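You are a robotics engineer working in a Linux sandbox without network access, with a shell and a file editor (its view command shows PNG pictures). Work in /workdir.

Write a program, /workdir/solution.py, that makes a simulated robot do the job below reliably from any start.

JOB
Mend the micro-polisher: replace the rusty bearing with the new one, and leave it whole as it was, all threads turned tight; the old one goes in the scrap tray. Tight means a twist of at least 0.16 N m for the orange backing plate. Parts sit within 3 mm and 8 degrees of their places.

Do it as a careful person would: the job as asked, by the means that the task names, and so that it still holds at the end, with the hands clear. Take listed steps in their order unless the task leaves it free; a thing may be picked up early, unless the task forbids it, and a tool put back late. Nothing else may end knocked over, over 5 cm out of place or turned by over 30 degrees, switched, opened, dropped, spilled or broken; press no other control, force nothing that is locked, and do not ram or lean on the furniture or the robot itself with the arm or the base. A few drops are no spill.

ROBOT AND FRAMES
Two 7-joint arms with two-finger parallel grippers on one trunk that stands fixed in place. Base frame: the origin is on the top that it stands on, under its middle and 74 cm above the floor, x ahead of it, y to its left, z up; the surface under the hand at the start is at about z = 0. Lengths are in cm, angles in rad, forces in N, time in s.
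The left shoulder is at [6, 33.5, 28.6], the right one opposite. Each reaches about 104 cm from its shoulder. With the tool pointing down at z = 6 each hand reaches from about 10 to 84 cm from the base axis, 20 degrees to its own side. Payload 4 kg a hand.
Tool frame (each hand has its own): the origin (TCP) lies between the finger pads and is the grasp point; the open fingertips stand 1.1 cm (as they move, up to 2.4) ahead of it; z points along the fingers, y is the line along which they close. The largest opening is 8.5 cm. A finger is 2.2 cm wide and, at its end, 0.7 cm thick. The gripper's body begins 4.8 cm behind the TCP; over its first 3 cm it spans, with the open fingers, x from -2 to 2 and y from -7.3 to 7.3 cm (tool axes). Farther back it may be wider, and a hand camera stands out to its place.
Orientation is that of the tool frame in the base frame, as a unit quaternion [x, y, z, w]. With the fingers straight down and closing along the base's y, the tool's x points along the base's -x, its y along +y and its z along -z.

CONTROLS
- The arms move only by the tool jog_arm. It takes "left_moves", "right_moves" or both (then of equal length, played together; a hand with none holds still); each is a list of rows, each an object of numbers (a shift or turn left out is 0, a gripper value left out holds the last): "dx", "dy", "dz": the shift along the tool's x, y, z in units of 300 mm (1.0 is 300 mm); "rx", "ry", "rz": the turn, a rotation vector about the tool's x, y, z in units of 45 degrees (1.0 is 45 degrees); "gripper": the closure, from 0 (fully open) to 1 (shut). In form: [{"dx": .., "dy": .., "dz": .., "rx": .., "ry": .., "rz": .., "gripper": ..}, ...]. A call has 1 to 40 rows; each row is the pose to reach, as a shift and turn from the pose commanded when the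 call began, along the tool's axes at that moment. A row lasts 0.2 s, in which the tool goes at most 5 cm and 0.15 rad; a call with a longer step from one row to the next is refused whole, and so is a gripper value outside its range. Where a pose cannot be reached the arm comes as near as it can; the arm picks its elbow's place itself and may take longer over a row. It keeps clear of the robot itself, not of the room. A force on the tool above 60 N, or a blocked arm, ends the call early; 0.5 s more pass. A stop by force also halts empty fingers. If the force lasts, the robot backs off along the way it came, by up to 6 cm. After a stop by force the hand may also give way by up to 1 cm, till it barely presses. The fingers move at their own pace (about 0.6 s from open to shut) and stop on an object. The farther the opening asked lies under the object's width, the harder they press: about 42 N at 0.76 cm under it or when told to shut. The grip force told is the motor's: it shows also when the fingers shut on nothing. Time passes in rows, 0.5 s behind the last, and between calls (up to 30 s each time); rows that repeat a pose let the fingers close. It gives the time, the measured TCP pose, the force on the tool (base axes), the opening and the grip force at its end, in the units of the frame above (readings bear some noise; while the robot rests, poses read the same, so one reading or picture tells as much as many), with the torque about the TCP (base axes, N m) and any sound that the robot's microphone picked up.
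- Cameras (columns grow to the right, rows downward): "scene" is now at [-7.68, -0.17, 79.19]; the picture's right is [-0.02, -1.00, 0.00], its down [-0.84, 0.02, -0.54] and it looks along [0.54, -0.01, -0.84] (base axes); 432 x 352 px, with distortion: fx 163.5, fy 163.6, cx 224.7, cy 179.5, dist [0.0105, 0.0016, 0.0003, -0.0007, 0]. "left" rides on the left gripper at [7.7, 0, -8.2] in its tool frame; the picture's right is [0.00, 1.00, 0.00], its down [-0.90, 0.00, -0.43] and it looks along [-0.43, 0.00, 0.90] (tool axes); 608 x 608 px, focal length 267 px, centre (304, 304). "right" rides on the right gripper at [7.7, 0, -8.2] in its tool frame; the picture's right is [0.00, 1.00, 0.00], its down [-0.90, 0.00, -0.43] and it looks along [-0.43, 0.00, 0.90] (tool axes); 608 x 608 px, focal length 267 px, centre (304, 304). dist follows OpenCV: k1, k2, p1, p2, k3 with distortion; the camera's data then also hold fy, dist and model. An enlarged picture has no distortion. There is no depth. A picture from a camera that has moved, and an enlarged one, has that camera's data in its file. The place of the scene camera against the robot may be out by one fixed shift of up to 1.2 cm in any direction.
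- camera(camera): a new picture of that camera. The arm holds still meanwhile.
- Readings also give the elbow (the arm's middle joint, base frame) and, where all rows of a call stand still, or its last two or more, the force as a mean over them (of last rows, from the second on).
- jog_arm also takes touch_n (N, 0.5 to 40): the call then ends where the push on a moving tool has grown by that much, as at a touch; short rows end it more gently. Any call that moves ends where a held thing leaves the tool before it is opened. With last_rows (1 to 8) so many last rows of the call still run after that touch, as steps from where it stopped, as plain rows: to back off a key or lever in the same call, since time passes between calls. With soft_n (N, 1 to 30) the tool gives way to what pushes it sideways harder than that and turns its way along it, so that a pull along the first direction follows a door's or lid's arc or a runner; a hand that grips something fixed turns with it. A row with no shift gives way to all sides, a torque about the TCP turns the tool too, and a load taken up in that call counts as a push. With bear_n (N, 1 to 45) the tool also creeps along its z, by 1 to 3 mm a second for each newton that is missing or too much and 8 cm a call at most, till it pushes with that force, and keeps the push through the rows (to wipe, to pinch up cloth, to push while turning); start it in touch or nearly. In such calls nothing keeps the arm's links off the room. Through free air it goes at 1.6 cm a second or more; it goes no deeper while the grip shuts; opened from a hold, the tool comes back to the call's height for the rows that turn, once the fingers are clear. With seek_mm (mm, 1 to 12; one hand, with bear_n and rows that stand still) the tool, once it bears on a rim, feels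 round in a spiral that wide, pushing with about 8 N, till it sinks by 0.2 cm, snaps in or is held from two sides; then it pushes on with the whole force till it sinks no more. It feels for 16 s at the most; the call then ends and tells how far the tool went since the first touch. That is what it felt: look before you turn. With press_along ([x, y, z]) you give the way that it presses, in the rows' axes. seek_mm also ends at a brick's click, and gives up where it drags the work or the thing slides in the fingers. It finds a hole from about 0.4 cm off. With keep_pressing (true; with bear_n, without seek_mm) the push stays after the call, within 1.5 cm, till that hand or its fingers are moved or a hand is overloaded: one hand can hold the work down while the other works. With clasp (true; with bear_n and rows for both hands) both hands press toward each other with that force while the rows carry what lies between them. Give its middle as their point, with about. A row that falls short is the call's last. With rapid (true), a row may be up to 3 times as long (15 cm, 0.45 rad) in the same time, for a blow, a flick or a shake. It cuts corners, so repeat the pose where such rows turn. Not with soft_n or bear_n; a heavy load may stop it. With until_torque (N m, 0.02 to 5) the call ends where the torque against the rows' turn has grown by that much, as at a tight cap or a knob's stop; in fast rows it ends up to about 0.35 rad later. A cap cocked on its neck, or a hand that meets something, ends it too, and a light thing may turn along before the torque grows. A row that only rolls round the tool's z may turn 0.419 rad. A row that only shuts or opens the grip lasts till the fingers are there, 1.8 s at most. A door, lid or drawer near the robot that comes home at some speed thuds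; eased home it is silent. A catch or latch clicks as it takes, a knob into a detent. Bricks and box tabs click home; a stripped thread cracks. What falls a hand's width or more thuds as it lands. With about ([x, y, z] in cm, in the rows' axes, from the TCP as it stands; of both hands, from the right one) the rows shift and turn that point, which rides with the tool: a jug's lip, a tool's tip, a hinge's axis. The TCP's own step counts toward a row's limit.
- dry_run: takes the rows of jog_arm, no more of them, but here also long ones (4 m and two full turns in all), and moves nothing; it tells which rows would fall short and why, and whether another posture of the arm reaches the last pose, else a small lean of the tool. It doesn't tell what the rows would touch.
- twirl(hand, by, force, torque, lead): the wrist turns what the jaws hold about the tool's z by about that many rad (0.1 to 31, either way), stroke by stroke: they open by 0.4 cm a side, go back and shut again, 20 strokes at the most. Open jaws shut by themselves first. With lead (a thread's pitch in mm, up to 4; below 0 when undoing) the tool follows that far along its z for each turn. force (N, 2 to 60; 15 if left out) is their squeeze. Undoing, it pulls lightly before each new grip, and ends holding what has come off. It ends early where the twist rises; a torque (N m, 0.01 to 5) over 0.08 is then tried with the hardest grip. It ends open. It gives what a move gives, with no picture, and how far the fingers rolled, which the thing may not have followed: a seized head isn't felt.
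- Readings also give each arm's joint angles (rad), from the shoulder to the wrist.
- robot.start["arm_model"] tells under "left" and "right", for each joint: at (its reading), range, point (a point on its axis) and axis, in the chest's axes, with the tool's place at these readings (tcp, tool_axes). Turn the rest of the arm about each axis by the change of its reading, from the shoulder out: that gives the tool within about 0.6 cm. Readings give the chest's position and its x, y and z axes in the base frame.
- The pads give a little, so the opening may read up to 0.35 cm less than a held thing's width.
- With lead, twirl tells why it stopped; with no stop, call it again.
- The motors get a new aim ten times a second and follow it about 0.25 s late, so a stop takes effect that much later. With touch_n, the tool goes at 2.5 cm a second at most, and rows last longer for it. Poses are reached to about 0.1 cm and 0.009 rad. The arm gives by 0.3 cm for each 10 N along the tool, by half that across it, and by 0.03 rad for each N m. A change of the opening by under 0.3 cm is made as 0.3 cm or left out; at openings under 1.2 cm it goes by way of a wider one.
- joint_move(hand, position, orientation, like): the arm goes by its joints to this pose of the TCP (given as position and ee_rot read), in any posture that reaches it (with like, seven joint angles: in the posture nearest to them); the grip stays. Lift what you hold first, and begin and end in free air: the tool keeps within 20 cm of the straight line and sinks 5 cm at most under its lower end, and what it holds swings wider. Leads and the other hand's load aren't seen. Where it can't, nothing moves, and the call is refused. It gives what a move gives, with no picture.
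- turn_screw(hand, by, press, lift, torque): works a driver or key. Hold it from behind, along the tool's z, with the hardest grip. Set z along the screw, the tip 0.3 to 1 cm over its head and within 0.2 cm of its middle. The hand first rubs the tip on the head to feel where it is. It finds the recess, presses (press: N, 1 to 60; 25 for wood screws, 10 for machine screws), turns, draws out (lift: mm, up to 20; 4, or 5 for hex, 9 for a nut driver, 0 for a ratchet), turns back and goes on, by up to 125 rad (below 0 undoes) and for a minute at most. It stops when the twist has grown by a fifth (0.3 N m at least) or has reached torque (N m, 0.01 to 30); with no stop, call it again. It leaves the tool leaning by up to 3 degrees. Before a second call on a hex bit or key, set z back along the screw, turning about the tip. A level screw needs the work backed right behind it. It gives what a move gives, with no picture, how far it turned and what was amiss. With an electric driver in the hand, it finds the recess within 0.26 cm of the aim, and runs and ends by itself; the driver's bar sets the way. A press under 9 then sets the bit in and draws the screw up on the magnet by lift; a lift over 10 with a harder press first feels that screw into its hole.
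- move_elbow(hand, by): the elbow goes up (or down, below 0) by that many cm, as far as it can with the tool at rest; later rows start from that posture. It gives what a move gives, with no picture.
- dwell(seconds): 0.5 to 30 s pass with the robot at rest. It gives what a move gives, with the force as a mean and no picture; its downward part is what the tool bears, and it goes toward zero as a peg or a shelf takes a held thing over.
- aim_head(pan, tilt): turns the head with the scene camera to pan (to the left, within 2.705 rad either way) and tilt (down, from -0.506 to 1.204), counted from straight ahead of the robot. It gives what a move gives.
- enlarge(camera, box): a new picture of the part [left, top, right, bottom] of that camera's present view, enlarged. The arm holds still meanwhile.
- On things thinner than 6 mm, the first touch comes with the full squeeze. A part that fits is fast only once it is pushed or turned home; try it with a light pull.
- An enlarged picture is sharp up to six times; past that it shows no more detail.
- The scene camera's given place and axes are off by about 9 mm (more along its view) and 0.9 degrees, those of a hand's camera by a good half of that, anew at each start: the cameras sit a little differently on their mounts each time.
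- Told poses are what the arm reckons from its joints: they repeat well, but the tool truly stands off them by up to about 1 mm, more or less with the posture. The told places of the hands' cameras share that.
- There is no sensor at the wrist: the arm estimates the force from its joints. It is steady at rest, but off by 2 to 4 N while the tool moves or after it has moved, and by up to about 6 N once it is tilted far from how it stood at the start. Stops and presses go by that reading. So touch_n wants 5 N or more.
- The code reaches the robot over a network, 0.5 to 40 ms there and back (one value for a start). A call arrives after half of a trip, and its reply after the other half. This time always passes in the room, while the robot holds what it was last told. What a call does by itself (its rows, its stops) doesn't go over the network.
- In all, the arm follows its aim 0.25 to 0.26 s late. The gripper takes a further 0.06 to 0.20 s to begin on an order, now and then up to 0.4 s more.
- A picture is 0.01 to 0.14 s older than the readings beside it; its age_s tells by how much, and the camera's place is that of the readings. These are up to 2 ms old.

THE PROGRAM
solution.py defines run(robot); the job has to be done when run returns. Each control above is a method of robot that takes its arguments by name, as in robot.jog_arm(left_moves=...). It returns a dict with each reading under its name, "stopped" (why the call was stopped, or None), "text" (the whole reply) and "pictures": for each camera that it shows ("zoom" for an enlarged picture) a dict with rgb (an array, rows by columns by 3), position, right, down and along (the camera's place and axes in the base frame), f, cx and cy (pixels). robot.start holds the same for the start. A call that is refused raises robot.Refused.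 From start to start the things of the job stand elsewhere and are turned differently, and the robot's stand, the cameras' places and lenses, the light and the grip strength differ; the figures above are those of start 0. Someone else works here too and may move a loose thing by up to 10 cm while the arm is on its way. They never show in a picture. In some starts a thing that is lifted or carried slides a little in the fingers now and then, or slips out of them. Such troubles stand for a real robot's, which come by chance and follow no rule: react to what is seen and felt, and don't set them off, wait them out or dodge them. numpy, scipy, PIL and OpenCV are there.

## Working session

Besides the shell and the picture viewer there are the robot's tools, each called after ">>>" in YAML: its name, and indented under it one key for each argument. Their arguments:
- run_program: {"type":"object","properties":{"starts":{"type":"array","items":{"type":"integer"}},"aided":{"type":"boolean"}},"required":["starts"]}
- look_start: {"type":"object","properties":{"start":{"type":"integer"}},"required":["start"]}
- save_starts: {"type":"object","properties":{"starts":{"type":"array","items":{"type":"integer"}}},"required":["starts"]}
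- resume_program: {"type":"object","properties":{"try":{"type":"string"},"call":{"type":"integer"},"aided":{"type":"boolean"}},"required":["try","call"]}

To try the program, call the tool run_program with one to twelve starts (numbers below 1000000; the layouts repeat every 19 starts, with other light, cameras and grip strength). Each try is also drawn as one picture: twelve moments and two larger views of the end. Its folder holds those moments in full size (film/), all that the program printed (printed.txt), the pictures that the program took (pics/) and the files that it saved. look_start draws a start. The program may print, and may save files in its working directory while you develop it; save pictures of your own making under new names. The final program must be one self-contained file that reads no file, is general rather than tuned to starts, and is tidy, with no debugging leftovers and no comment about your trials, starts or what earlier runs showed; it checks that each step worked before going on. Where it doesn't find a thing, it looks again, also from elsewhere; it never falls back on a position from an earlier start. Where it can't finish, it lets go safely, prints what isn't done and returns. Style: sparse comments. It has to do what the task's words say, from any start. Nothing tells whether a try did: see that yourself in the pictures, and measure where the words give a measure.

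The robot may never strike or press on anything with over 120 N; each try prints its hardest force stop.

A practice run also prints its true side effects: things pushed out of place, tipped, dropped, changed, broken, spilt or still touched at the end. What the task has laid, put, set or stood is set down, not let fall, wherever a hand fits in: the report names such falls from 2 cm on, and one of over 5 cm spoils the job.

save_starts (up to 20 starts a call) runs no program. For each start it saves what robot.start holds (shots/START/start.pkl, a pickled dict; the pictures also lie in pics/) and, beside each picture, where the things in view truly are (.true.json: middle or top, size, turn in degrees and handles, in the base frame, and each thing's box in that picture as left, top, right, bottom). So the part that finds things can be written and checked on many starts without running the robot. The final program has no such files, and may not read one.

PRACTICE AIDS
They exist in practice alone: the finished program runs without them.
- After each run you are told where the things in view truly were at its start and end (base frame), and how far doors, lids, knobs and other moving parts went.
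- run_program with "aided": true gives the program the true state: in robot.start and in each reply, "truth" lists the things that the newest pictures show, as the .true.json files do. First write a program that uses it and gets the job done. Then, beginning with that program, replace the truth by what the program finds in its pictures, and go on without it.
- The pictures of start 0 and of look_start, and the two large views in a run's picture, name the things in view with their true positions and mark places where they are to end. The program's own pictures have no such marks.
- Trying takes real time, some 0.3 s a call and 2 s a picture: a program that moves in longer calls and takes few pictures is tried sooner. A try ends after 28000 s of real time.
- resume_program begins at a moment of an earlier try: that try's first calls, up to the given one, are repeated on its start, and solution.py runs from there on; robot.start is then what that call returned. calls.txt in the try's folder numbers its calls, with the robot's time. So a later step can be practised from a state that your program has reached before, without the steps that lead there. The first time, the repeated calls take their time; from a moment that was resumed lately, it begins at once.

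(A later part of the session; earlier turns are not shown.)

```bash
cd /workdir; cat src/a_core.py
```

```text
"""Replace the micro-polisher's bearing: one hand holds the body down, the other strips and rebuilds the spindle.

Lengths are in cm, angles in rad. A hand's heading is the direction, seen from above, of its camera side.
"""
from dataclasses import dataclass, replace
from itertools import product

import cv2
import numpy as np
from scipy.optimize import least_squares
from scipy.spatial.transform import Rotation as Rot

UP = np.array([0.0, 0.0, 1.0])
OPEN = 8.5
HIGH = 42.0
STILL = np.zeros(3), np.zeros(3)


class Trouble(Exception):
    """A step that could not be made to work."""


def wrap(angle):
    return (angle + np.pi) % (2 * np.pi) - np.pi


def unit(angle):
    return np.array([np.cos(angle), np.sin(angle)])


def direction(vector):
    return np.arctan2(vector[1], vector[0])


def at(xy, z):
    return np.array([xy[0], xy[1], z], float)


def upright(heading, lean=0.0):
    """Fingers down, their tips leaning toward the camera side by `lean`."""
    return Rot.from_euler('z', heading + np.pi) * Rot.from_euler('y', np.pi + lean)


def fingertip(opening):
    """How far the fingertips stand ahead of the TCP."""
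    return np.sqrt(5.71 ** 2 - (opening / 2 - 0.492) ** 2) - 3.244


class Arm:
    """Kinematics from the arm model that the robot tells."""

    def __init__(self, start, name):
        model = start['arm_model'][name]
        origin, axes = np.array(start['chest position']), np.array(start['chest axes'])
        self.side = 1 if name == 'left' else -1
        self.zero, self.range = np.array(model['at']), np.array(model['range'])
        self.points = np.array(model['point']) @ axes + origin
        self.axes = np.array(model['axis']) @ axes
        self.axes /= np.linalg.norm(self.axes, axis=1)[:, None]
        self.tcp = np.array(model['tcp']) @ axes + origin
        self.tool = (np.array(model['tool_axes']) @ axes).T
        self.shoulder = self.points[1]
        self.upper, self.fore, self.wrist = np.linalg.norm(
            np.diff([*self.points[1:6:2], self.tcp], axis=0), axis=1)

    def forward(self, joints):
        turns = Rot.from_rotvec(self.axes * (joints - self.zero)[:, None]).as_matrix()
        rot, shift, points = np.eye(3), np.zeros(3), []
        for point, turn in zip(self.points, turns):
            points.append(rot @ point + shift)
            shift = shift + rot @ (point - turn @ point)
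            rot = rot @ turn
        return rot @ self.tcp + shift, rot @ self.tool, np.array(points)

    def azimuth(self, pos):
        return direction(pos[:2] - self.shoulder[:2])

    def elbow(self, wrist):
        """The highest elbow for a wrist point."""
        span = np.linalg.norm(wrist - self.shoulder)
        way = (wrist - self.shoulder) / span
        along = min((self.upper ** 2 - self.fore ** 2 + span ** 2) / (2 * span), self.upper)
        rise = UP - way * way[2]
        return self.shoulder + along * way + np.sqrt(self.upper ** 2 - along ** 2) * rise / np.linalg.norm(rise)

    def posture(self, pos, rot):
        """Joint angles for a pose with the elbow high, and how far they miss it."""
        elbow = self.elbow(pos - self.wrist * rot.apply(UP))
        goal = rot.as_matrix()

        def miss(joints):
            tcp, tool, points = self.forward(joints)
            return np.r_[tcp - pos, 30 * Rot.from_matrix(tool @ goal.T).as_rotvec(),
                         0.01 * (points[3] - elbow), 0.03 * joints[[2, 4]]]

        fits = [least_squares(miss, [-self.side * self.azimuth(pos), 0.5, 0, 1.4, 0, 1.2, roll], max_nfev=40,
                              bounds=(self.range[:, 0] + 0.12, self.range[:, 1] - 0.12)) for roll in (-2.0, 2.0)]
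        best = min(fits, key=lambda fit: fit.cost)
        return best.x, np.linalg.norm(best.fun[:6])


class Hand:
    def __init__(self, robot, name):
        self.robot, self.name = robot, name
        self.arm = Arm(robot.start, name)
        self.read(robot.start)
        self.aim = self.pos, self.rot
        self.camera_error, self.calibrated = np.zeros(6), False
        self.wood = self.dropped = None
        self.first_picture = robot.start['pictures'][name]
        view = View(self.first_picture, self.camera_error)
        self.mount = self.rot.inv().apply(view.pos - self.pos), self.rot.inv().apply(view.axes)

    def read(self, reply):
        self.pos = np.array(reply[self.name + '_position'], float)
        self.rot = Rot.from_quat(reply[self.name + '_ee_rot'])
        self.joints = np.array(reply[self.name + '_joint angles'], float)
        self.force = np.array(reply[self.name + '_contact_force'], float)
        self.twist = reply[self.name + '_ft_torque'][2]
        self.opening, self.grip_force = reply[self.name + '_opening'], reply[self.name + '_grip_force']
        self.stopped = reply.get('stopped') or ('out of reach' if 'out of reach' in reply.get('text', '') else None)
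        dev_read(self, reply)  #DEV

    @property
    def heading(self):
        return direction(self.rot.apply([1, 0, 0]))

    @property
    def roll(self):
        """The last joint's angle, counted like the heading."""
        return -self.arm.side * self.joints[6]

    def jog(self, steps, **options):
        """Play (shift, turn) steps given in tool axes; True if the call ran to its end."""
        rows = [dict(zip(('dx', 'dy', 'dz', 'rx', 'ry', 'rz'),
                         map(float, np.r_[np.divide(shift, 30), np.divide(turn, np.pi / 4)]))) for shift, turn in steps]
        self.read(self.robot.jog_arm(**{self.name + '_moves': rows}, **options))
        pos, rot = self.aim
        shift, turn = steps[-1]
        self.aim = pos + rot.apply(shift), rot * Rot.from_rotvec(turn)
        off = np.linalg.norm(self.aim[0] - self.pos) > 0.18 or (self.aim[1].inv() * self.rot).magnitude() > 0.02
        if self.stopped or off:
            self.aim = self.pos, self.rot
        if self.stopped and 'left the tool' in self.stopped:
            self.dropped = self.pos
        dev_jog(self, steps, options)  #DEV
        return not self.stopped

    def path(self, pos, rot, stride):
        """Steps along a straight line, turning whichever way keeps the last joint in range."""
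        start, base = self.aim
        heading, goal = (direction(r.apply([1, 0, 0])) for r in (base, rot))
        swing = wrap(self.arm.azimuth(pos) - self.arm.azimuth(start))
        turn = wrap(goal - heading)
        if abs(turn) > 0.3 and abs(self.roll + turn - swing) > np.pi:
            turn -= 2 * np.pi * np.sign(self.roll + turn - swing)
        lean = (base.inv() * Rot.from_euler('z', -turn) * rot).as_rotvec()
        count = int(np.ceil(max(np.linalg.norm(pos - start) / stride, (abs(turn) + np.linalg.norm(lean)) / 0.14, 1)))
        return [(start + (pos - start) * k / count,
                 Rot.from_euler('z', turn * k / count) * base * Rot.from_rotvec(lean * k / count))
                for k in range(1, count + 1)]

    def slide(self, pos, rot=None, stride=4.0, **options):
        """Go straight to a pose; True unless something ended the move early."""
        poses = self.path(np.asarray(pos, float), self.aim[1] if rot is None else rot, stride)
        for first in range(0, len(poses), 20):
            start, base = self.aim
            steps = [(base.inv().apply(p - start), (base.inv() * r).as_rotvec()) for p, r in poses[first:first + 20]]
            if not self.jog(steps, **options):
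                return False
        return True

    def move(self, pos, rot=None, stride=4.0):
        """Go to a pose through free air and make sure of having got there."""
        rot = self.aim[1] if rot is None else rot
        for _ in range(3):
            self.slide(pos, rot, stride)
            if np.linalg.norm(self.pos - pos) < 0.2 and (self.rot.inv() * rot).magnitude() < 0.025:
                return
            if self.stopped and 'left the tool' not in self.stopped:
                break
        if np.linalg.norm(self.pos - pos) > 0.5:
            raise Trouble(f'the {self.name} hand could not get to its place ({self.stopped})')

    def turn(self, angle, step, pitch, **options):
        """Turn about the tool's axis, anticlockwise from above, following a right-hand thread."""
        count = int(np.ceil(abs(angle) / step))
        return self.jog([(-UP * pitch * part / (2 * np.pi), -UP * part)
                         for part in angle * np.arange(1, count + 1) / count], **options)

    def rise(self, z):
        if self.pos[2] < z - 0.2:
            self.move(at(self.aim[0], z))

    def swing(self, pos, rot):
        """Go by the joints into the best posture for a pose; for use well above the table."""
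        joints, _ = self.arm.posture(pos, rot)
        try:
            self.read(self.robot.joint_move(hand=self.name, position=pos.tolist(), orientation=rot.as_quat().tolist(),
                                            like=joints.tolist()))
            self.aim = (pos, rot) if np.linalg.norm(self.pos - pos) < 0.18 else (self.pos, self.rot)
            dev_jog(self, 'swing', {})  #DEV
        except self.robot.Refused as refusal:
            log('swing refused', refusal)  #DEV
            self.move(pos, rot)

    def grip(self, opening):
        row = {'gripper': float(np.clip(1 - opening / OPEN, 0, 1))}
        self.read(self.robot.jog_arm(**{self.name + '_moves': [row, row]}))
        dev_jog(self, 'grip %.1f' % opening, {})  #DEV
        return self.opening

    def look(self, point=None, radius=0.0):
        """A picture of the hand's camera, enlarged to `radius` round `point` if that is given."""
        if point is None:
            reply = self.robot.camera(camera=self.name)
            dev_read(self, reply)  #DEV
            return View(reply['pictures'][self.name], self.camera_error)
        first, size = self.first_picture, len(self.first_picture['rgb'])
        ray = self.mount[1] @ (self.rot.inv().apply(point - self.pos) - self.mount[0])
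        half = int(np.clip(first['f'] * (radius + 0.5) / max(ray[2], 1), size / 12, size / 2))
        middle = np.array([first['cx'], first['cy']]) + first['f'] * ray[:2] / max(ray[2], 1)
        u, v = (int(c) for c in np.clip(middle, half, size - half))
        reply = self.robot.enlarge(camera=self.name, box=[u - half, v - half, u + half, v + half])
        dev_read(self, reply)  #DEV
        return View(reply['pictures']['zoom'], self.camera_error)


class View:
    """A picture with its camera, corrected by the camera's estimated mounting error."""

    def __init__(self, picture, error):
        self.picture = picture
        self.rgb = np.asarray(picture['rgb'], np.uint8)
        told = np.array([picture['right'], picture['down'], picture['along']], float)
        self.pos = np.array(picture['position']) + error[:3] @ told
        self.axes = Rot.from_rotvec(error[3:]).as_matrix() @ told
        self.f, self.middle = picture['f'], np.array([picture['cx'], picture['cy']]) - 0.5

    def project(self, points):
        rays = (points - self.pos) @ self.axes.T
        return self.middle + self.f * rays[..., :2] / np.maximum(rays[..., 2:], 1e-3)

    def sample(self, image, points, outside=0.0):
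        """Values of an image of this view's size at the places of a 2-D array of points."""
        pixels = self.project(points).astype(np.float32)
        return cv2.remap(image, pixels[..., 0], pixels[..., 1], cv2.INTER_LINEAR, borderValue=[outside] * 4)
```

```bash
cd /workdir; cat src/d_job.py
```

```text
TRAVEL = 20.0
SWING = 38.0
TRAY_FLOOR = 0.4
BARREL, BARREL_HEIGHT = 5.2, 2.85
LINKS = 11
POLE = np.array([[0.0, 0.0, z, 6.0] for z in range(0, 85, 6)])
OVERVIEWS = [(42, 18), (28, 16), (56, 14), (36, 30), (22, 8)]
HEADINGS = np.arange(24) * np.pi / 12
STROKE = 2.6
PITCH = 0.125


def hand_spheres(pos, rot, opening):
    half = opening / 2
    fingers = [(0, side * y, z, r) for y, z, r in ((half + 0.3, fingertip(opening) - 1.1, 1.1), (half + 1.2, -2.0, 1.6),
                                                   (2.6 + 0.33 * opening, -6.3, 2.0)) for side in (-1, 1)]
    spheres = np.array(fingers + [(7.7, 0, -10, 3.2)] + [(0, 0, -z, 4.0) for z in (10, 15, 20, 25)])
    return np.c_[pos + rot.apply(spheres[:, :3]), spheres[:, 3]]


def link_spheres(shoulder, elbow, wrist):
    points = np.r_[np.linspace(shoulder, elbow, 8)[3:], np.linspace(elbow, wrist, 7)[1:]]
    return np.c_[points, np.full(len(points), 4.7)]


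def gap(some, others):
    return (np.linalg.norm(some[:, None, :3] - others[:, :3], axis=2) - some[:, None, 3] - others[:, 3]).min()


def whole_arm(hand, joints, opening):
    tcp, tool, points = hand.arm.forward(joints)
    return np.r_[hand_spheres(tcp, Rot.from_matrix(tool), opening), link_spheres(*points[1:6:2])]


def wing_offset(part, yaw, heading):
    """From a part's axis to the point midway between the fingers that hold it."""
    across = unit(heading + np.pi / 2)
    return part.winged * np.sign(across @ unit(yaw)) * (WING - part.radius) / 2 * across


class Job:
    def __init__(self, robot):
        self.robot = robot
        self.hands = [Hand(robot, 'left'), Hand(robot, 'right')]
        self.holder, self.worker = self.hands
        self.lying = {}
        self.holding = False
        self.held = None
        self.todo = ['strip the spindle', 'change the bearing', 'rebuild the polisher', 'scrap the old bearing']

    # Finding things and room

    def survey(self):
        views = [View(hand.first_picture, hand.camera_error) for hand in self.hands if not hand.calibrated]
        for hand in self.hands:
            hand.rise(HIGH)
        for count, (x, y) in enumerate(OVERVIEWS):
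            for hand in self.hands:
                hand.swing(np.array([x, hand.arm.side * y, HIGH]), upright(-hand.arm.side * 0.3, 0.35))
            views += [hand.look() for hand in self.hands]
            if count:
                self.table = Table(views)
                found = [self.table.find(BODY, turns=True), self.table.find(SCRAP_TRAY), self.table.find(PARTS_TRAY)]
                log('survey', *found)  #DEV
                if min(score for _, _, score in found) > 0.55:
                    break
        else:
            if min(score for _, _, score in found) < 0.4:
                raise Trouble('the polisher or a tray was not found')
        (self.spindle, self.yaw, _), (self.scrap, _, _), (tray, _, _) = found
        self.lying.setdefault(NEW, tray)
        self.table.map_room(self.spindle, self.yaw)
        for hand, view in zip(self.hands, views[-2:]):
            hand.wood = wood_colour(view)
            self.rest(hand)

    def fixtures(self, without=None):
        body = [[*(self.spindle - back * unit(self.yaw)), 3.0, 3.4] for back in np.linspace(0, 20.5, 9)]
        stack = [[*self.spindle, z, 2.7] for z in (7, 10, 13)]
        parts = [[*place, 0.8, part.extent] for part, place in self.lying.items()
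                 if part is not without]
        return np.array(body + stack + parts)

    def clearance(self, hand, pos, heading, opening, obstacles):
        """The least gap round a hand and its arm at an upright pose; below 0 also where it cannot reach."""
        arm, wrist = hand.arm, pos + hand.arm.wrist * UP
        span = np.linalg.norm(wrist - arm.shoulder)
        spheres = np.r_[hand_spheres(pos, upright(heading), opening), link_spheres(arm.shoulder, arm.elbow(wrist), wrist)]
        return min(gap(spheres, np.r_[obstacles, POLE]), self.table.gap(spheres), span - 26.0, arm.upper + arm.fore - 1.5 - span,
                   10 * (2.6 - abs(wrap(heading - arm.azimuth(pos)))))

    def other_arm(self, hand):
        other = self.hands[hand is self.hands[0]]
        return whole_arm(other, other.joints, other.opening)

    def best_heading(self, hand, pos, opening, obstacles, headings=HEADINGS, liking=None):
        """The heading with the most room, and that room."""
        liked = hand.heading if liking is None else liking
        gaps = np.array([self.clearance(hand, pos, heading, opening, obstacles) for heading in headings])
        fingers = np.array([[pos[:2] + side * (opening / 2 + 0.5) * unit(heading + np.pi / 2) for side in (-1, 1)]
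                            for heading in headings])
        bare = np.minimum(self.table.read(self.table.room, fingers).min(1), 1.5)
        best = np.argmax(np.minimum(gaps, 3.0) + 0.5 * bare - 0.2 * abs(wrap(np.array(headings) - liked)))
        return wrap(headings[best]), gaps[best]

    def parking(self, part, hands, blocked=()):
        """A bare spot near the spindle that the given hands can work at, and its cost."""
        places = GRID[::2, ::2].reshape(-1, 2)
        room = self.table.read(self.table.room, places)
        fixtures = np.r_[self.fixtures(part), np.reshape(blocked, (-1, 4))]
        apart = (np.linalg.norm(places[:, None] - fixtures[:, :2], axis=2) - fixtures[:, 3]).min(1) - part.extent
        span = np.linalg.norm(places - hands[0].arm.shoulder[:2], axis=1)
        costs = (np.linalg.norm(places - self.spindle, axis=1) + 3 * np.maximum(6.5 + part.extent - room, 0)
                 + 4 * np.maximum(5 - apart, 0) + 3 * np.maximum(span - 63, 0))
        usable = (room > part.extent + 2.0) & (apart > 2.0) & (span > 27) & (span < 70)
        best, least = None, np.inf
        for k in np.argsort(np.where(usable, costs, np.inf))[:usable.sum()]:
            if costs[k] > least:
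                break
            gaps = []
            for hand in hands:
                obstacles = np.r_[fixtures, self.holder_arm] if hand is self.worker else fixtures
                gaps.append(self.clearance(hand, at(places[k], part.reach), self.liking(hand, places[k]),
                                           part.width + 2.0, obstacles))
            if self.worker in hands and min(gaps) > 0.8:
                gaps += [self.clearance(self.worker, at(on_way, TRAVEL), self.heading, part.width, self.holder_arm)
                         for on_way in np.linspace(places[k], self.spindle, 4)[:3]]
            cost = costs[k] + 4 * max(3.0 - min(gaps), 0)
            if min(gaps) > 0.8 and cost < least:
                best, least = places[k], cost
        return best, least

    def liking(self, hand, place):
        return self.heading if hand is self.worker else hand.arm.azimuth(place)

    def hold_pose(self, lean, roll):
        """On the barrel, leaning toward the tail to leave the spindle free and rolled about the barrel's axis."""
        along = at(unit(self.yaw), 0)
        rot = Rot.from_rotvec(roll * along) * upright(self.yaw + np.pi, -lean)
        axis = at(self.spindle, BARREL_HEIGHT) - (10.7 - 5 * lean) * along
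        return axis - (1.15 + 0.5 * abs(roll)) * rot.apply(UP), rot

    def plan(self, holder, worker):
        """Adopt a division of the work and tell how good it is."""
        self.holder, self.worker = holder, worker
        options = []
        for roll, lean in product((0.0, -0.25, 0.25, -0.5, 0.5), (0.3, 0.15)):
            joints, miss = holder.arm.posture(*self.hold_pose(lean, roll))
            spheres = whole_arm(holder, joints, 7.0)
            options.append((30 * miss + 2 * abs(roll) + 3 * max(1.0 - self.table.gap(spheres), 0), (lean, roll), joints))
            if options[-1][0] < 2 * abs(roll) + 0.5:
                break
        flaw, self.tilts, joints = min(options, key=lambda option: option[0])
        self.holder_arm = whole_arm(holder, joints, BARREL)
        pos, links = at(self.spindle, 9.0), self.holder_arm[LINKS:]
        headings = self.yaw + np.array([-1.57, -1.3, -1.05, 1.05, 1.3, 1.57])
        self.heading, room = self.best_heading(worker, pos, 4.6, links, headings, worker.arm.azimuth(pos))
        room = min(room, self.clearance(worker, at(self.spindle, TRAVEL), self.heading, 4.6, links))
        obstacles = np.r_[self.fixtures(NEW), self.holder_arm]
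        self.direct = {part: self.best_heading(worker, at(place, 3.0), 5.0, obstacles)[1] > 1.5
                       for part, place in ((NEW, self.lying[NEW]), (OLD, self.scrap))}
        lying, cost = dict(self.lying), 0.0
        for part in [part for part in (NEW, OLD) if not self.direct[part]] + STACK:
            place, price = self.parking(part, [worker] if part in STACK else [worker, holder])
            cost += min(price, 150.0)
            if place is not None:
                self.lying[part] = place
        log('plan', holder.name, 'holds', self.tilts, joints, 'flaw %.2f room %.1f cost %.0f' % (flaw, room, cost), list(map(bool, self.direct.values())), 'heading', self.heading)  #DEV
        self.trial = dict(self.lying)  #DEV
        self.lying = lying
        return 3 * min(room, 3.0) + min(room, 8.0) + 2 * sum(self.direct.values()) - 0.05 * cost - flaw

    def share_work(self):
        self.plan(*max([self.hands, self.hands[::-1]], key=lambda pair: self.plan(*pair)))

    # Getting about

    def rest(self, hand):
        hand.rise(SWING)
        hand.grip(OPEN)
        hand.swing(np.array([48.0, hand.arm.side * 35.0, 58.0]), upright(0.0, 0.9))

    def travel(self, hand, place, heading):
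        goal, rot = at(place, TRAVEL), upright(heading)
        if hand.pos[2] > SWING - 1:
            hand.swing(at(place, SWING), rot)
        else:
            hand.rise(TRAVEL)
            other = self.other_arm(hand)
            tight = min(self.clearance(hand, p, direction(r.apply([1, 0, 0])), hand.opening, other)
                        for p, r in hand.path(goal, rot, 4.0))
            if tight < 1.0 and np.linalg.norm(hand.pos - goal) > 6:
                log('detour', tight)  #DEV
                if self.holding:
                    hand.move(at(self.spindle, TRAVEL), upright(self.heading))
                else:
                    hand.rise(SWING)
                    hand.move(at(place, SWING), rot)
        hand.move(goal, rot)

    def calibrate(self, hand):
        """Find the camera's mounting error, and the spindle, from several views of the pad; False if that fails."""
        hand.camera_error, seen = np.zeros(6), []
        facing = hand.arm.azimuth(self.spindle)
        centre = at(self.spindle, PAD.top)
        self.travel(hand, self.spindle, facing)
        for turn, back, side, height in ((0, 0, 0, 16), (-1.1, 0, 0, 5), (0, 5, 3, 8), (1.1, 0, 0, 5), (0, 0, -2, 5)):
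            heading = facing + turn
            hand.move(centre + at(side * unit(heading + np.pi / 2) - back * unit(heading), height), upright(heading))
            view = hand.look(centre, 5.0)
            sighting = locate(view, PAD, centre, 2.0, depth=0.8)
            log('cal', sighting, true('pad'))  #DEV
            if sighting.score < 0.3:
                return False
            seen.append((view, sighting.pos))

        def misfit(unknown):
            rows = [(View(view.picture, unknown[:6]).project(at(unknown[6:], PAD.top)) - view.project(pos))
                    * np.linalg.norm(pos - view.pos) / view.f / 0.04 for view, pos in seen]
            return np.r_[np.concatenate(rows), unknown[:3] / 0.4, unknown[3:6] / 0.008]

        fit = least_squares(misfit, np.r_[np.zeros(6), self.spindle], x_scale=[1, 1, 1, 0.03, 0.03, 0.03, 1, 1])
        log('calibrated', hand.name, fit.x[:3], fit.x[3:6] * 57.3, fit.x[6:], fit.fun)  #DEV
        if abs(fit.fun[:10]).max() > 4:
            return False
        hand.camera_error, self.spindle, hand.calibrated = fit.x[:6], fit.x[6:], True
        return True

    # Holding the polisher

    def take_hold(self):
        holder = self.holder
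        pos, rot = self.hold_pose(*self.tilts)
        near = pos - 5.0 * rot.apply(UP)
        holder.grip(7.2 if self.tilts[1] else OPEN)
        holder.swing(at(near, SWING), rot)
        holder.move(at(near, TRAVEL), rot)
        if holder.slide(near, rot, 0.6, touch_n=12) and holder.slide(pos, rot, 0.4, touch_n=12):
            holder.move(pos, rot)
            if abs(holder.grip(0) - BARREL) < 0.3:
                holder.jog([STILL] * 8, bear_n=38, keep_pressing=True, press_along=rot.inv().apply(-UP).tolist())
                self.holding = True
                self.travel(self.worker, self.spindle, self.heading)
                seen = self.inspect(PAD, 1.5)
                if seen:
                    self.spindle = seen.pos[:2]
                    return True
        self.let_go()
        return False

    def let_go(self):
        self.rest(self.worker)
        if self.holding:
            self.holder.slide(self.holder.aim[0] + 0.1 * UP)
        self.holding = False
        self.holder.grip(7.2)
        self.holder.move(self.holder.pos - 5.0 * self.holder.rot.apply(UP))
        self.rest(self.holder)

    def set_up(self):
        for _ in range(4):
            self.survey()
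            self.share_work()
            if not (self.worker.calibrated or self.calibrate(self.worker)):
                continue
            self.rest(self.worker)
            if not self.direct[NEW]:
                if not (self.holder.calibrated or self.calibrate(self.holder)):
                    continue
                self.bring(self.holder, NEW, lambda: self.park(self.holder, NEW, [self.worker, self.holder]))
                self.rest(self.holder)
            if self.take_hold():
                return
        raise Trouble('the polisher could not be held')

    # Loose parts

    def search(self, hand, part):
        """Places where a part may lie: its last one, then the best matches in views from around there."""
        last = self.lying[part]
        yield last
        tried = []
        for offset in [np.zeros(2)] * 2 + [reach * unit(k * np.pi / 2 + reach) for reach in (10, 20) for k in range(4)]:
            over = at(last + offset, TRAVEL)
            liking = hand.heading + (2.0 if tried and not offset.any() else 0.0)
            heading, room = self.best_heading(hand, over, hand.opening, self.other_arm(hand), liking=liking)
            if room < 0.5:
                continue
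            self.travel(hand, over[:2], heading)
            centre = at(over, part.height)
            view = hand.look(centre, 14.0)
            known = [place for other, place in self.lying.items() if other is not part]
            for _ in range(2):
                seen = locate(view, part, centre, 13.0, step=0.13,
                              favour=colour_favour(view, part, hand.wood, known + tried))
                log('search', part.name, seen, true(part.name))  #DEV
                tried.append(seen.pos[:2])
                if seen.score > 0.3:
                    yield seen.pos[:2]

    def sight(self, hand, part, place):
        """A close look for a loose part; gives its sighting and the height it stands on."""
        view = hand.look(at(place, part.height), part.radius + 3.0)
        seen = locate(view, part, at(place, part.height), 2.2, turn=np.pi, favour=colour_favour(view, part, hand.wood))
        around = at(seen.pos, TRAY_FLOOR) + np.c_[annulus(2.6, 3.2), np.zeros(len(annulus(2.6, 3.2)))]
        masks = colour_masks(view, hand.wood)
        floor = TRAY_FLOOR if view.sample(masks['teal'] + masks['red'], around[None]).mean() > 0.6 else 0.0
        ray = seen.pos - view.pos
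        seen = locate(view, part, seen.pos + ray * floor / ray[2], 0.2, yaw=seen.yaw, turn=0.1, step=0.05)
        dev_seen('sight', view, part, seen)  #DEV
        return seen if seen.score > 0.4 else None

    def grasp_heading(self, hand, part, place, yaw=None):
        headings = HEADINGS
        if yaw is not None and part.winged:
            holder = self.other_arm(hand)
            headings = [yaw + turn for turn in wrap(self.heading - self.yaw) + HEADINGS if abs(np.sin(turn)) > 0.85
                        and self.clearance(hand, at(self.spindle, 11.0), self.yaw + turn, 4.6, holder[LINKS:]) > 0]
        obstacles = np.r_[self.fixtures(part), self.other_arm(hand)]
        return self.best_heading(hand, at(place, 2.8), part.width + 2.0, obstacles, headings, self.liking(hand, place))

    def pick(self, hand, part):
        """Take a loose part off the table or out of its tray."""
        for _ in range(6):
            hand.grip(min(part.width + 2.0, OPEN))
            for place in self.search(hand, part):
                heading, room = self.grasp_heading(hand, part, place)
                if room < -1.0:
                    continue
                self.travel(hand, place, heading)
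                hand.move(at(place, part.height + 6.0))
                seen = self.sight(hand, part, place)
                if seen:
                    break
            else:
                raise Trouble(f'the {part.name} was not found within reach')
            place = self.lying[part] = seen.pos[:2]
            heading, _ = self.grasp_heading(hand, part, place, seen.yaw)
            pos = at(place + wing_offset(part, seen.yaw, heading), seen.pos[2] - part.height + part.reach)
            hand.move(at(pos, part.height + 6.0), upright(heading))
            if self.close_on(hand, part, pos):
                self.turn = wrap(seen.yaw - heading)
                hand.slide(pos + 3.0 * UP, stride=0.7)
                if self.holds(hand, part):
                    del self.lying[part]
                    return
            hand.grip(min(part.width + 2.0, OPEN))
            hand.rise(part.height + 6.0)
        raise Trouble(f'the {part.name} could not be picked up')

    def holds(self, hand, part):
        if part is PAD:
            return hand.grip_force > 1.0
        return abs(hand.opening - part.width) < 0.3

    def close_on(self, hand, part, pos, squeeze=4.0):
        if not hand.slide(pos + 0.1 * UP, stride=0.5, touch_n=7) and hand.pos[2] > pos[2] + 0.3:
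            return False
        hand.move(pos)
        hand.grip(squeeze if part is PAD else 0)
        self.held = part
        return self.holds(hand, part)

    def set_down(self, hand, part, place, floor=0.0):
        """Lower a held part till it touches and let it go; False if something is in the way."""
        level = floor + part.reach
        self.lying[part] = place
        hand.move(at(place, level + 4.0))
        if self.holds(hand, part):
            hand.slide(at(place, level + 1.0), stride=0.5, touch_n=7)
        if not hand.stopped and self.holds(hand, part):
            hand.slide(at(place, level - 0.45), stride=0.15, touch_n=5)
        if self.holds(hand, part) and hand.pos[2] > level + 1.2:
            hand.rise(TRAVEL)
            return False
        hand.grip(min(part.width + 1.6, OPEN))
        self.held = None
        hand.rise(level + 4.0)
        return True

    def park(self, hand, part, hands=None):
        """Put the held part on a bare spot; if it slips out on the way, find where it has gone."""
        blocked = []
        for _ in range(4):
            place, _ = self.parking(part, hands or [hand], blocked)
            if place is None:
                break
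            self.travel(hand, place, self.liking(hand, place))
            if not self.holds(hand, part):
                return False
            if self.set_down(hand, part, place):
                return hand.dropped is None
            blocked.append([*place, 1.0, 4.0])
            del self.lying[part]
        raise Trouble(f'there is no room to put the {part.name} down')

    def discard(self, hand):
        """Set the held old bearing down in the scrap tray and see that it is there."""
        for _ in range(3):
            obstacles = np.r_[self.fixtures(), self.other_arm(hand)]
            self.travel(hand, self.scrap, self.best_heading(hand, at(self.scrap, 3.0), 4.6, obstacles)[0])
            place, _, score = Table([hand.look()]).find(SCRAP_TRAY)
            log('scrap', place, score, true('scrap'))  #DEV
            if not self.holds(hand, OLD):
                return False
            if score > 0.5:
                moved, self.scrap = np.linalg.norm(place - self.scrap), place
                if moved < 2.0 and self.set_down(hand, OLD, place, TRAY_FLOOR):
                    hand.rise(OLD.height + 6.0)
                    seen = self.sight(hand, OLD, place)
                    return bool(seen) and seen.pos[2] > OLD.height + TRAY_FLOOR / 2
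        raise Trouble('the scrap tray was not found')

    def bring(self, hand, part, deliver, in_hand=False):
        """Pick a part up and deliver it, again and again if it gets lost on the way."""
        for _ in range(6):
            if not in_hand:
                self.pick(hand, part)
            hand.dropped, in_hand = None, False
            if deliver():
                return
            if hand.dropped is not None or part not in self.lying:
                self.lying[part] = (hand.pos if hand.dropped is None else hand.dropped)[:2]
            log('lost', part.name, self.lying[part])  #DEV
        raise Trouble(f'the {part.name} could not be brought to its place')

    # The spindle

    def inspect(self, part, reach=0.4):
        """Look at the top part on the spindle; None unless it sits there."""
        hand = self.worker
        hand.move(at(self.spindle, max(part.top, SPINDLE_TOP) + 3.0))
        top = at(self.spindle, part.top)
        view = hand.look(top + UP, max(part.radius + reach + 0.5, 3.5))
        seen = locate(view, part, top, reach, yaw=self.yaw, turn=0.3)
        dev_seen('inspect', view, part, seen)  #DEV
        return seen if seen.score > 0.3 else None

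    def stroke_range(self):
        """The heading from which a clockwise stroke has the most room."""
        hand, pos = self.worker, at(self.spindle, 14.0)
        starts = hand.arm.azimuth(pos) + STROKE / 2 + np.linspace(-0.9, 0.9, 7)
        room = [min(self.clearance(hand, pos, start - turn, 6.2, self.other_arm(hand))
                    for turn in np.linspace(0, STROKE, 9)) for start in starts]
        return starts[np.argmax(np.minimum(room, 3.0) - 0.1 * abs(starts - starts[3]))]

    def unscrew(self):
        hand = self.worker
        pos, start = at(self.spindle, PLATE.seat + PLATE.reach + 0.15), self.stroke_range() - STROKE
        hand.grip(6.6)
        hand.move(pos + 3.0 * UP, upright(start))
        if not self.close_on(hand, PLATE, pos):
            raise Trouble('the backing plate could not be gripped')
        for count in range(20):
            hand.turn(STROKE, 0.2, PITCH)
            if count >= 8:
                level = hand.pos[2]
                if hand.slide(at(pos, level + 1.4), stride=0.12, touch_n=6) or not self.holds(hand, PLATE):
                    return
            hand.grip(6.4)
            hand.move(pos, upright(start))
            hand.grip(0)
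        raise Trouble('the backing plate does not come off')

    def pull_off(self, part):
        hand = self.worker
        pos = at(self.spindle + wing_offset(part, self.yaw, self.heading), part.seat + part.reach)
        clear = max(SPINDLE_TOP, part.seat) + part.reach + 1.5
        for _ in range(5):
            hand.grip(min(part.width + 1.6, OPEN))
            hand.move(at(pos, clear), upright(self.heading))
            if self.close_on(hand, part, pos, squeeze=2.5):
                hand.slide(at(pos, clear + 1.0), stride=0.3)
                if self.holds(hand, part):
                    return
        raise Trouble(f'the {part.name} does not come off')

    def strip(self):
        hand = self.worker
        for part in STACK + [OLD]:
            log('=== off', part.name)  #DEV
            self.travel(hand, self.spindle, self.heading)
            if part is not PAD:
                self.inspect(part)
            if part is PLATE:
                self.unscrew()
            else:
                self.pull_off(part)
            if part is OLD and self.direct[OLD]:
                self.bring(hand, part, lambda: self.discard(hand), in_hand=True)
            else:
                self.bring(hand, part, lambda: self.park(hand, part, [hand, self.holder] if part is OLD else None), in_hand=True)

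    def present(self, part):
        """Bring the held part over the spindle; gives the TCP's offset from its underside, or None."""
        hand = self.worker
        heading = self.yaw - self.turn if part.winged else self.stroke_range() if part is PLATE else self.heading
        offset = at(wing_offset(part, self.yaw, heading), part.reach)
        self.travel(hand, self.spindle + offset[:2], heading)
        if not self.holds(hand, part):
            return None
        top = hand.pos - offset + part.height * UP
        view = hand.look(top, part.radius + 1.8)
        seen = locate(view, part, top, 0.8, depth=0.8, yaw=self.yaw, turn=0.2, tilt=0.25)
        dev_seen('held', view, part, seen)  #DEV
        log('offset', hand.pos - seen.pos + part.height * UP - offset)  #DEV
        if part is PAD or seen.score < 0.3:
            return offset
        ray = seen.pos - view.pos
        return hand.pos - (view.pos + ray * (top[2] - view.pos[2]) / ray[2]) + part.height * UP

    def put_on(self, part):
        hand = self.worker
        offset = self.present(part)
        if offset is None:
            return False
        over = at(self.spindle, 0) + offset
        hand.move(over + (max(SPINDLE_TOP, part.seat) + 1.0) * UP)
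        hand.slide(over + (part.seat - 0.3) * UP, stride=0.2, touch_n=5)
        log('rests at', hand.pos[2] - offset[2])  #DEV
        if part is PLATE:
            self.screw_tight()
        else:
            hand.jog([STILL] * 15, bear_n={NEW: 42, SEAL: 35}.get(part, 12))
            log('pressed to', hand.pos[2] - offset[2])  #DEV
        hand.grip(min(part.width + 1.4, OPEN))
        self.held = None
        if part in (NEW, SEAL, PAD):
            self.press_home(part)
        return bool(self.inspect(part))

    def press_home(self, part):
        hand, opening = self.worker, 2.2 if part is PAD else 1.5
        pos = at(self.spindle, part.top + fingertip(opening))
        hand.move(pos + 1.5 * UP)
        hand.grip(opening)
        hand.slide(pos, stride=0.2, touch_n=5)
        log('touches', hand.pos[2] - fingertip(opening))  #DEV
        hand.jog([STILL] * 12, bear_n={NEW: 42, SEAL: 35, PAD: 30}[part])
        log('pressed', hand.pos[2] - fingertip(opening))  #DEV
        hand.move(pos + 1.0 * UP)
        hand.grip(min(part.width + 1.4, OPEN))

    def screw_tight(self):
        hand = self.worker
        start, pos = hand.heading, hand.aim[0]
        for count in range(20):
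            options = {'bear_n': 6} if count < 3 else {}
            if not hand.turn(-STROKE, 0.16, PITCH, until_torque=0.45, **options):
                break
            hand.grip(6.4)
            hand.move(at(pos, PLATE.seat + PLATE.reach + 0.3), upright(start))
            hand.grip(0)
        for _ in range(14):
            hand.turn(-0.02, 0.02, 0.0)
            dev_truth(self, 'plate')  #DEV
            if abs(hand.twist) > 0.55:
                break

    def run(self):
        self.set_up()
        self.strip()
        for part in [NEW] + STACK[::-1]:
            log('=== on', part.name)  #DEV
            self.bring(self.worker, part, lambda: self.put_on(part))
        self.let_go()
        if not self.direct[OLD]:
            if not self.holder.calibrated:
                self.calibrate(self.holder)
            self.bring(self.holder, OLD, lambda: self.discard(self.holder))
            self.rest(self.holder)


def run(robot):
    job = Job(robot)
    try:
        job.run()
    except Trouble as trouble:
        print('Not done:', trouble)
```

```bash
cd /workdir; cat src/b_survey.py src/c_parts.py src/z_dev.py
```

```text
CELL = 0.5
TALLEST = 27.0
GRID = np.stack(np.meshgrid(np.arange(-10, 96, CELL), np.arange(-62, 62, CELL), indexing='ij'), -1)
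WOOD = np.array([200.0, 165.0, 115.0])
HUES = {'wood': (36, 22, 0.24), 'purple': (305, 42, 0.1), 'red': (357, 16, 0.33), 'teal': (182, 28, 0.2),
        'yellow': (58, 12, 0.4), 'blue': (226, 25, 0.2), 'rust': (14, 14, 0.3)}


def wood_colour(view):
    pixels = view.rgb[::4, ::4].reshape(-1, 3).astype(float)
    red, green, blue = pixels.T
    warm = (green > 1.12 * blue) & (red > 0.95 * green) & (red < 1.5 * green) & (red > 50)
    return np.median(pixels[warm], axis=0) if warm.sum() > 200 else WOOD


def colour_masks(view, wood):
    """Masks by colour name, with the colours balanced on how this camera shows the wooden top."""
    balanced = cv2.GaussianBlur(view.rgb * (WOOD / wood / 255).astype(np.float32), (0, 0), 0.8)
    hue, saturation, value = cv2.split(cv2.cvtColor(balanced, cv2.COLOR_RGB2HSV))
    masks = {name: (abs((hue - middle + 180) % 360 - 180) < width) & (saturation > least) & (value > 0.25)
             for name, (middle, width, least) in HUES.items()}
    masks['wood'] = cv2.morphologyEx(np.uint8(masks['wood'] & (value > 0.45)), cv2.MORPH_OPEN, np.ones((11, 11)))
    masks['dark'] = (saturation < 0.35) & (value < 0.55)
    masks['pale'] = (saturation < 0.24) & (value > 0.45)
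    masks['brass'] = (masks['wood'] == 0) & (value > 0.7) | (saturation > 0.55) & (abs(hue - 45) < 15)
    return {name: mask.astype(np.float32) for name, mask in masks.items()}


def overview_masks(view):
    """The colour masks of a whole picture; 'seen' is the part of it that the fingers leave free."""
    rows, columns = np.indices(view.rgb.shape[:2]) / len(view.rgb)
    seen = np.float32((rows < 0.58) | ((abs(columns - 0.5) < 0.16) & (rows < 0.82)))
    return dict({name: mask * seen for name, mask in colour_masks(view, wood_colour(view)).items()}, seen=seen)


def patch(u0, u1, v0, v1):
    """Points that fill a rectangle and its mirror image across the u axis."""
    u, v = np.meshgrid(np.arange(u0, u1 + 0.01, 0.4), np.arange(v0, v1 + 0.01, 0.4))
    return np.r_[np.c_[u.ravel(), v.ravel()], np.c_[u.ravel(), -v.ravel()]]


def annulus(inner, outer):
    points = patch(-outer, outer, 0.2, outer)
    radii = np.linalg.norm(points, axis=1)
    return points[(radii >= inner) & (radii <= outer)]


# Templates: (colour, height, points round the thing's own origin, weight).
BODY = [('purple', 4.0, patch(-12.8, -4.0, 0.2, 2.6), 0.3), ('purple', 4.0, patch(-23.0, -19.4, 0.2, 2.6), 0.2),
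        ('purple', 4.0, patch(-18.4, -14.0, 0.2, 2.6), -0.2), ('purple', 4.0, patch(-23.0, -4.0, 3.4, 4.6), -0.3),
        ('wood', 0.0, patch(-22.0, -6.0, 5.0, 6.2), 0.3), ('yellow', 15.2, annulus(0, 2.6), 0.2)]
SCRAP_TRAY = [('red', 1.2, annulus(0, 5.6), 1.0), ('red', 1.2, annulus(7.0, 9.0), -0.6)]
PARTS_TRAY = [('teal', 0.8, annulus(2.4, 4.8), 1.0), ('teal', 1.5, annulus(0, 1.2), -0.2),
              ('teal', 0.8, annulus(6.4, 8.4), -0.8)]


class Table:
    """What the hand cameras' overviews show, laid onto a grid over the top."""

    def __init__(self, views):
        self.views = [(view, overview_masks(view)) for view in views]
        self.layers = {}

    def map_room(self, spindle, yaw):
        """Per cell, the distance to anything but bare wood (room) and to anything that may be tall (headroom)."""
        along, across = (GRID - spindle) @ unit(yaw), (GRID - spindle) @ unit(yaw + np.pi / 2)
        polisher = (abs(along + 9.8) < 15.0) & (abs(across) < 4.5)
        bare = polisher | (self.count('wood', 0.0) > 1.5) | (self.share('wood', 0.0) > 0.6)
        low = cv2.dilate(np.uint8((self.share('red', 1.2) > 0.4) | (self.share('teal', 1.0) > 0.4)), np.ones((5, 5))) > 0
        self.room, self.headroom = (
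            CELL * cv2.distanceTransform(cv2.morphologyEx(np.uint8(free), cv2.MORPH_CLOSE, np.ones((4, 4))), cv2.DIST_L2, 5)
            for free in (bare & ~low, bare | low))

    def gap(self, spheres):
        """The least gap between spheres (x, y, z, radius) and whatever may stand tall."""
        heights = spheres[:, 2]
        return (np.maximum(self.read(self.headroom, spheres) + 0.2 * heights, heights - TALLEST) - spheres[:, 3]).min()

    def count(self, colour, z):
        if (colour, z) not in self.layers:
            points = np.dstack([GRID, np.full(GRID.shape[:2], z)])
            self.layers[colour, z] = sum(view.sample(masks[colour], points) for view, masks in self.views)
        return self.layers[colour, z]

    def share(self, colour, z):
        return self.count(colour, z) / np.maximum(self.count('seen', z), 1)

    @staticmethod
    def read(layer, points):
        cells = ((np.asarray(points)[..., :2] - GRID[0, 0]) / CELL).astype(np.float32)
        flat = cells.reshape(-1, cells.shape[-2] if cells.ndim > 1 else 1, 2)
        return cv2.remap(layer, flat[..., 1], flat[..., 0], cv2.INTER_LINEAR).reshape(cells.shape[:-1])

    def match(self, template, places, yaw):
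        turn = np.array([unit(yaw), unit(yaw + np.pi / 2)])
        return sum(weight * self.read(self.share(colour, z), places[:, None] + points @ turn).mean(1)
                   for colour, z, points, weight in template)

    def find(self, template, turns=False):
        """The best match of a template: place, yaw and score."""
        colour, z, points, _ = template[0]
        seeds = GRID[::2, ::2][self.share(colour, z)[::2, ::2] > 0.4]
        if not len(seeds):
            return None, 0.0, 0.0
        middle = points.mean(0)[0]
        yaws, centres, step = np.arange(0, 2 * np.pi, 0.12) if turns else [0.0], seeds, 0.25
        if not turns:
            centres = np.r_[seeds, seeds + [2.0, 0.0]]
        for spread in (0.025, 0.008, None):
            scores = np.array([self.match(template, centres - middle * unit(yaw), yaw) for yaw in yaws])
            best = np.unravel_index(scores.argmax(), scores.shape)
            yaw, centre = yaws[best[0]], centres[best[1]]
            if spread:
                yaws = yaw + spread * np.arange(-4, 5) if turns else [0.0]
                centres = centre + step * np.array(list(product(range(-4, 5), repeat=2)))
                step /= 2.5
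        return centre - middle * unit(yaw), wrap(yaw), scores.max()


@dataclass(eq=False)
class Part:
    name: str
    radius: float
    height: float
    seat: float         # height of its underside on the polisher
    rings: tuple        # radii of the circles seen on its top
    wall: float         # how far its outer wall reaches down
    inset: float        # fingertips above its underside when gripped
    width: float        # the opening that holds it
    colour: str
    winged: bool = False

    @property
    def top(self):
        return self.seat + self.height

    @property
    def extent(self):
        return WING if self.winged else self.radius

    @property
    def reach(self):
        """The height of the TCP above its underside when gripped."""
        return self.inset + fingertip(self.width)


PAD = Part('foam pad', 2.68, 2.0, 13.2, (2.68,), 2.0, 0.2, 5.3, 'yellow')
PLATE = Part('backing plate', 2.56, 2.6, 10.6, (2.56, 2.4), 1.0, 1.2, 5.07, 'dark')
SPACER = Part('spacer', 1.1, 1.0, 9.5, (1.1, 0.53), 1.0, 0.2, 2.2, 'pale')
WEIGHT = Part('counterweight', 1.35, 1.1, 8.4, (1.35, 0.53), 1.1, 0.2, 3.8, 'brass', winged=True)
SEAL = Part('dust seal', 1.7, 0.9, 7.5, (1.68, 0.53), 0.9, 0.15, 3.4, 'blue')
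COVER = Part('bearing cover', 2.15, 1.4, 6.1, (2.1, 0.55), 1.4, 0.3, 4.28, 'pale')
OLD = Part('rusty bearing', 1.5, 1.4, 5.6, (1.48, 1.2, 0.72), 1.4, 0.6, 3.0, 'rust')
NEW = Part('new bearing', 1.5, 1.4, 5.6, (1.48, 1.2, 0.72), 1.4, 0.6, 2.92, 'red')
STACK = [PAD, PLATE, SPACER, WEIGHT, SEAL, COVER]
WING, WING_SPAN = 2.42, 1.07
SPINDLE_TOP = 11.6


@dataclass
class Sighting:
    pos: np.ndarray     # middle of the top face
    yaw: float
    tilt: float
    score: float


def arc(radius, z, middle, span, count):
    angles = middle + span * (np.arange(count) * 2 + 1 - count) / count
    cos, sin, zero = np.cos(angles), np.sin(angles), np.zeros(count)
    return np.c_[radius * cos, radius * sin, zero + z, -sin, cos, zero]


def outline(part, facing):
    """Edge points with their directions, for a camera that stands toward `facing`."""
    if part.winged:
        foot = WING * np.cos(WING_SPAN)
        chord = [[foot, side * v, 0, 0, 1, 0] for side in (-1, 1) for v in np.linspace(1.1, 2.0, 8)]
        return np.r_[arc(part.rings[0], 0, np.pi, 2.3, 28), arc(part.rings[1], 0, 0, np.pi, 20),
                     arc(WING, 0, 0, WING_SPAN, 20), chord]
    rings = [arc(r, 0, 0, np.pi, 40 if r == part.rings[0] else 24) for r in part.rings]
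    return np.concatenate(rings + [arc(part.radius, -part.wall, facing, 1.2, 12)])


def edge_field(view, blur):
    """Per pixel, the edge's doubled angle as a vector whose length levels off with the contrast."""
    smooth = cv2.GaussianBlur(view.rgb.astype(np.float32), (0, 0), blur)
    gx, gy = (cv2.Sobel(smooth, cv2.CV_32F, *order, scale=blur * 2.5 / 8) for order in ((1, 0), (0, 1)))
    xx, yy, xy = (gx * gx).sum(2), (gy * gy).sum(2), (gx * gy).sum(2)
    size = np.sqrt(xx + yy) + 1e-3
    return np.dstack([yy - xx, -2 * xy]) / (size * (size + 25))[..., None]


def edge_score(view, field, edges, places):
    """How well the edges, shifted to each of the places, follow the picture's edges."""
    scores = []
    for some in np.array_split(places, 1 + len(places) // 4000):
        points = some[:, None] + edges[:, :3]
        way = view.project(points + 0.01 * edges[:, 3:]) - view.project(points)
        u, v = way[..., 0], way[..., 1]
        found = view.sample(field, points)
        scores.append(((found[..., 0] * (u * u - v * v) + found[..., 1] * 2 * u * v) / (u * u + v * v + 1e-12)).mean(1))
    return np.concatenate(scores)


def locate(view, part, guess, reach, depth=0.0, yaw=0.0, turn=0.0, tilt=0.0, step=0.1, favour=None):
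    """Fit a part's outline within `reach` and `depth` of a guess, `turn` of a yaw and `tilt` of level."""
    if part.winged and reach > 1.0:
        hub = locate(view, replace(part, winged=False), guess, reach, step=step, favour=favour)
        guess, reach, favour = hub.pos, 0.2, None
    sight = view.pos - guess
    ahead = at(unit(direction(sight)), 0)
    across = np.cross(UP, ahead)
    axes = np.array([ahead, across, sight / sight[2]])
    spans = np.array([reach, reach, depth, turn if part.winged else 0.0, tilt])
    steps = step * np.array([1.0, 1.0, 5.0, 1.0, 1.5])
    counts, best = np.ceil(spans / steps).astype(int), np.zeros(5)
    while True:
        field = edge_field(view, max(1.1, 0.6 * steps[0] * view.f / np.linalg.norm(sight)))
        ranges = [b + s * np.arange(-n, n + 1) for b, s, n in zip(best, steps, counts)]
        shifts = np.stack(np.meshgrid(*ranges[:3], indexing='ij'), -1).reshape(-1, 3)
        places = guess + shifts @ axes
        bonus, favour, score = favour(places) if favour else 0.0, None, -np.inf
        for spin, lean in product(*ranges[3:]):
            rot = Rot.from_rotvec(lean * across) * Rot.from_euler('z', yaw + spin)
            edges = rot.apply(outline(part, direction(sight) - yaw - spin).reshape(-1, 3)).reshape(-1, 6)
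            scores = edge_score(view, field, edges, places)
            k = np.argmax(scores + bonus)
            if (scores + bonus)[k] > score:
                score, quality, best = (scores + bonus)[k], scores[k], np.r_[shifts[k], spin, lean]
        if steps[0] < 0.015:
            return Sighting(guess + best[:3] @ axes, wrap(yaw + best[3]), best[4], quality)
        steps, counts = steps / 2.2, 3 * (spans > 0)


def colour_favour(view, part, wood, avoid=()):
    """A bonus for places that show the part's colour, and a bar on places near those to avoid."""
    mask = colour_masks(view, wood)[part.colour]
    face = arc(0.7 * part.radius, 0, 0, np.pi, 12)[:, :3]

    def favour(places):
        bonus = np.concatenate([0.25 * view.sample(mask, some[:, None] + face).mean(1)
                                for some in np.array_split(places, 1 + len(places) // 20000)])
        for place in avoid:
            bonus[np.linalg.norm(places[:, :2] - place, axis=1) < 1.5] = -1.0
        return bonus

    return favour


import pickle, time as _time, traceback
DEV = dict(truth={}, t=0, n=0, calls=0)
np.set_printoptions(precision=2, suppress=True, linewidth=220)
def _out(s):
    with open('log.txt', 'a') as f: f.write(s + '\n')
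def log(*a): _out('# ' + ' '.join(('%.3f' % x if isinstance(x, (float, np.floating)) else str(x)) for x in a).replace('np.float64', '').replace('array', ''))
Sighting.__repr__ = lambda s: '%s yaw %.1f tilt %.1f sc %.2f' % (s.pos, np.degrees(s.yaw), np.degrees(s.tilt), s.score)
def dev_read(h, r):
    if r is not DEV.get('r') and r is not h.robot.start: DEV['calls'] += 1
    DEV['t'] = r.get('time', DEV['t']); DEV['r'] = r
    if r.get('pictures'):
        for t in r.get('truth') or []: DEV['truth'][t['name']] = dict(t, when=DEV['t'])
    for l in r.get('text', '').split('\n'):
        if any(w in l for w in ('sound', 'crack', 'thud', 'click', 'microphone')): log('TEXT', l)
def dev_jog(h, steps, o):
    _out('%4d %s %.0f %s %s-> %s h%.2f j7 %.2f el %s F%s T%.2f op %.2f/%.0f %s' % (DEV['calls'], h.name[0], DEV['t'], steps if isinstance(steps, str) else 'n%d' % len(steps), ''.join('%s=%s ' % (k[:5], v) for k, v in o.items() if k != 'press_along'), h.pos, h.heading, h.roll, np.round(DEV['r'][h.name + '_elbow']).astype(int), h.force.round(1), h.twist, h.opening, h.grip_force, (h.stopped or '').replace('stopped in row', 'row').replace('the force on the tool changed', 'TOUCH')[:45]))
def true(name):
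    for k, t in DEV['truth'].items():
        if name in k and 'goal' not in k and t['when'] >= DEV['t'] - 0.5: return np.array(t.get('centre') or t.get('top')), t.get('yaw'), t.get('tilt')
def dev_seen(tag, view, part, seen):
    t = true(part.name); d = ''
    if t:
        c = t[0] + [0, 0, part.height / 2] - (at(0.53 * unit(np.radians(t[1])), 0) if part.winged else 0)
        d = 'err %s true yaw %s tilt %s' % (seen.pos - c, t[1], t[2])
    log(tag, DEV['calls'], part.name, seen, d)
    DEV['n'] += 1
    pickle.dump(dict(tag=tag, picture={k: v for k, v in view.picture.items() if k != 'rgb'}, call=DEV['calls'], pos=view.pos, axes=view.axes, part=part.name, seen=(seen.pos, seen.yaw, seen.tilt, seen.score), true=t, wood=DEV.get('job') and DEV['job'].worker.wood), open('seen.pkl', 'ab'))
def dev_truth(job, name):
    pass
_run = run
def run(robot):
    _init = Job.__init__
    def init(self, r): _init(self, r); DEV['job'] = self
    Job.__init__ = init
    try: _run(robot)
    except Exception:
        log(traceback.format_exc()); raise
```

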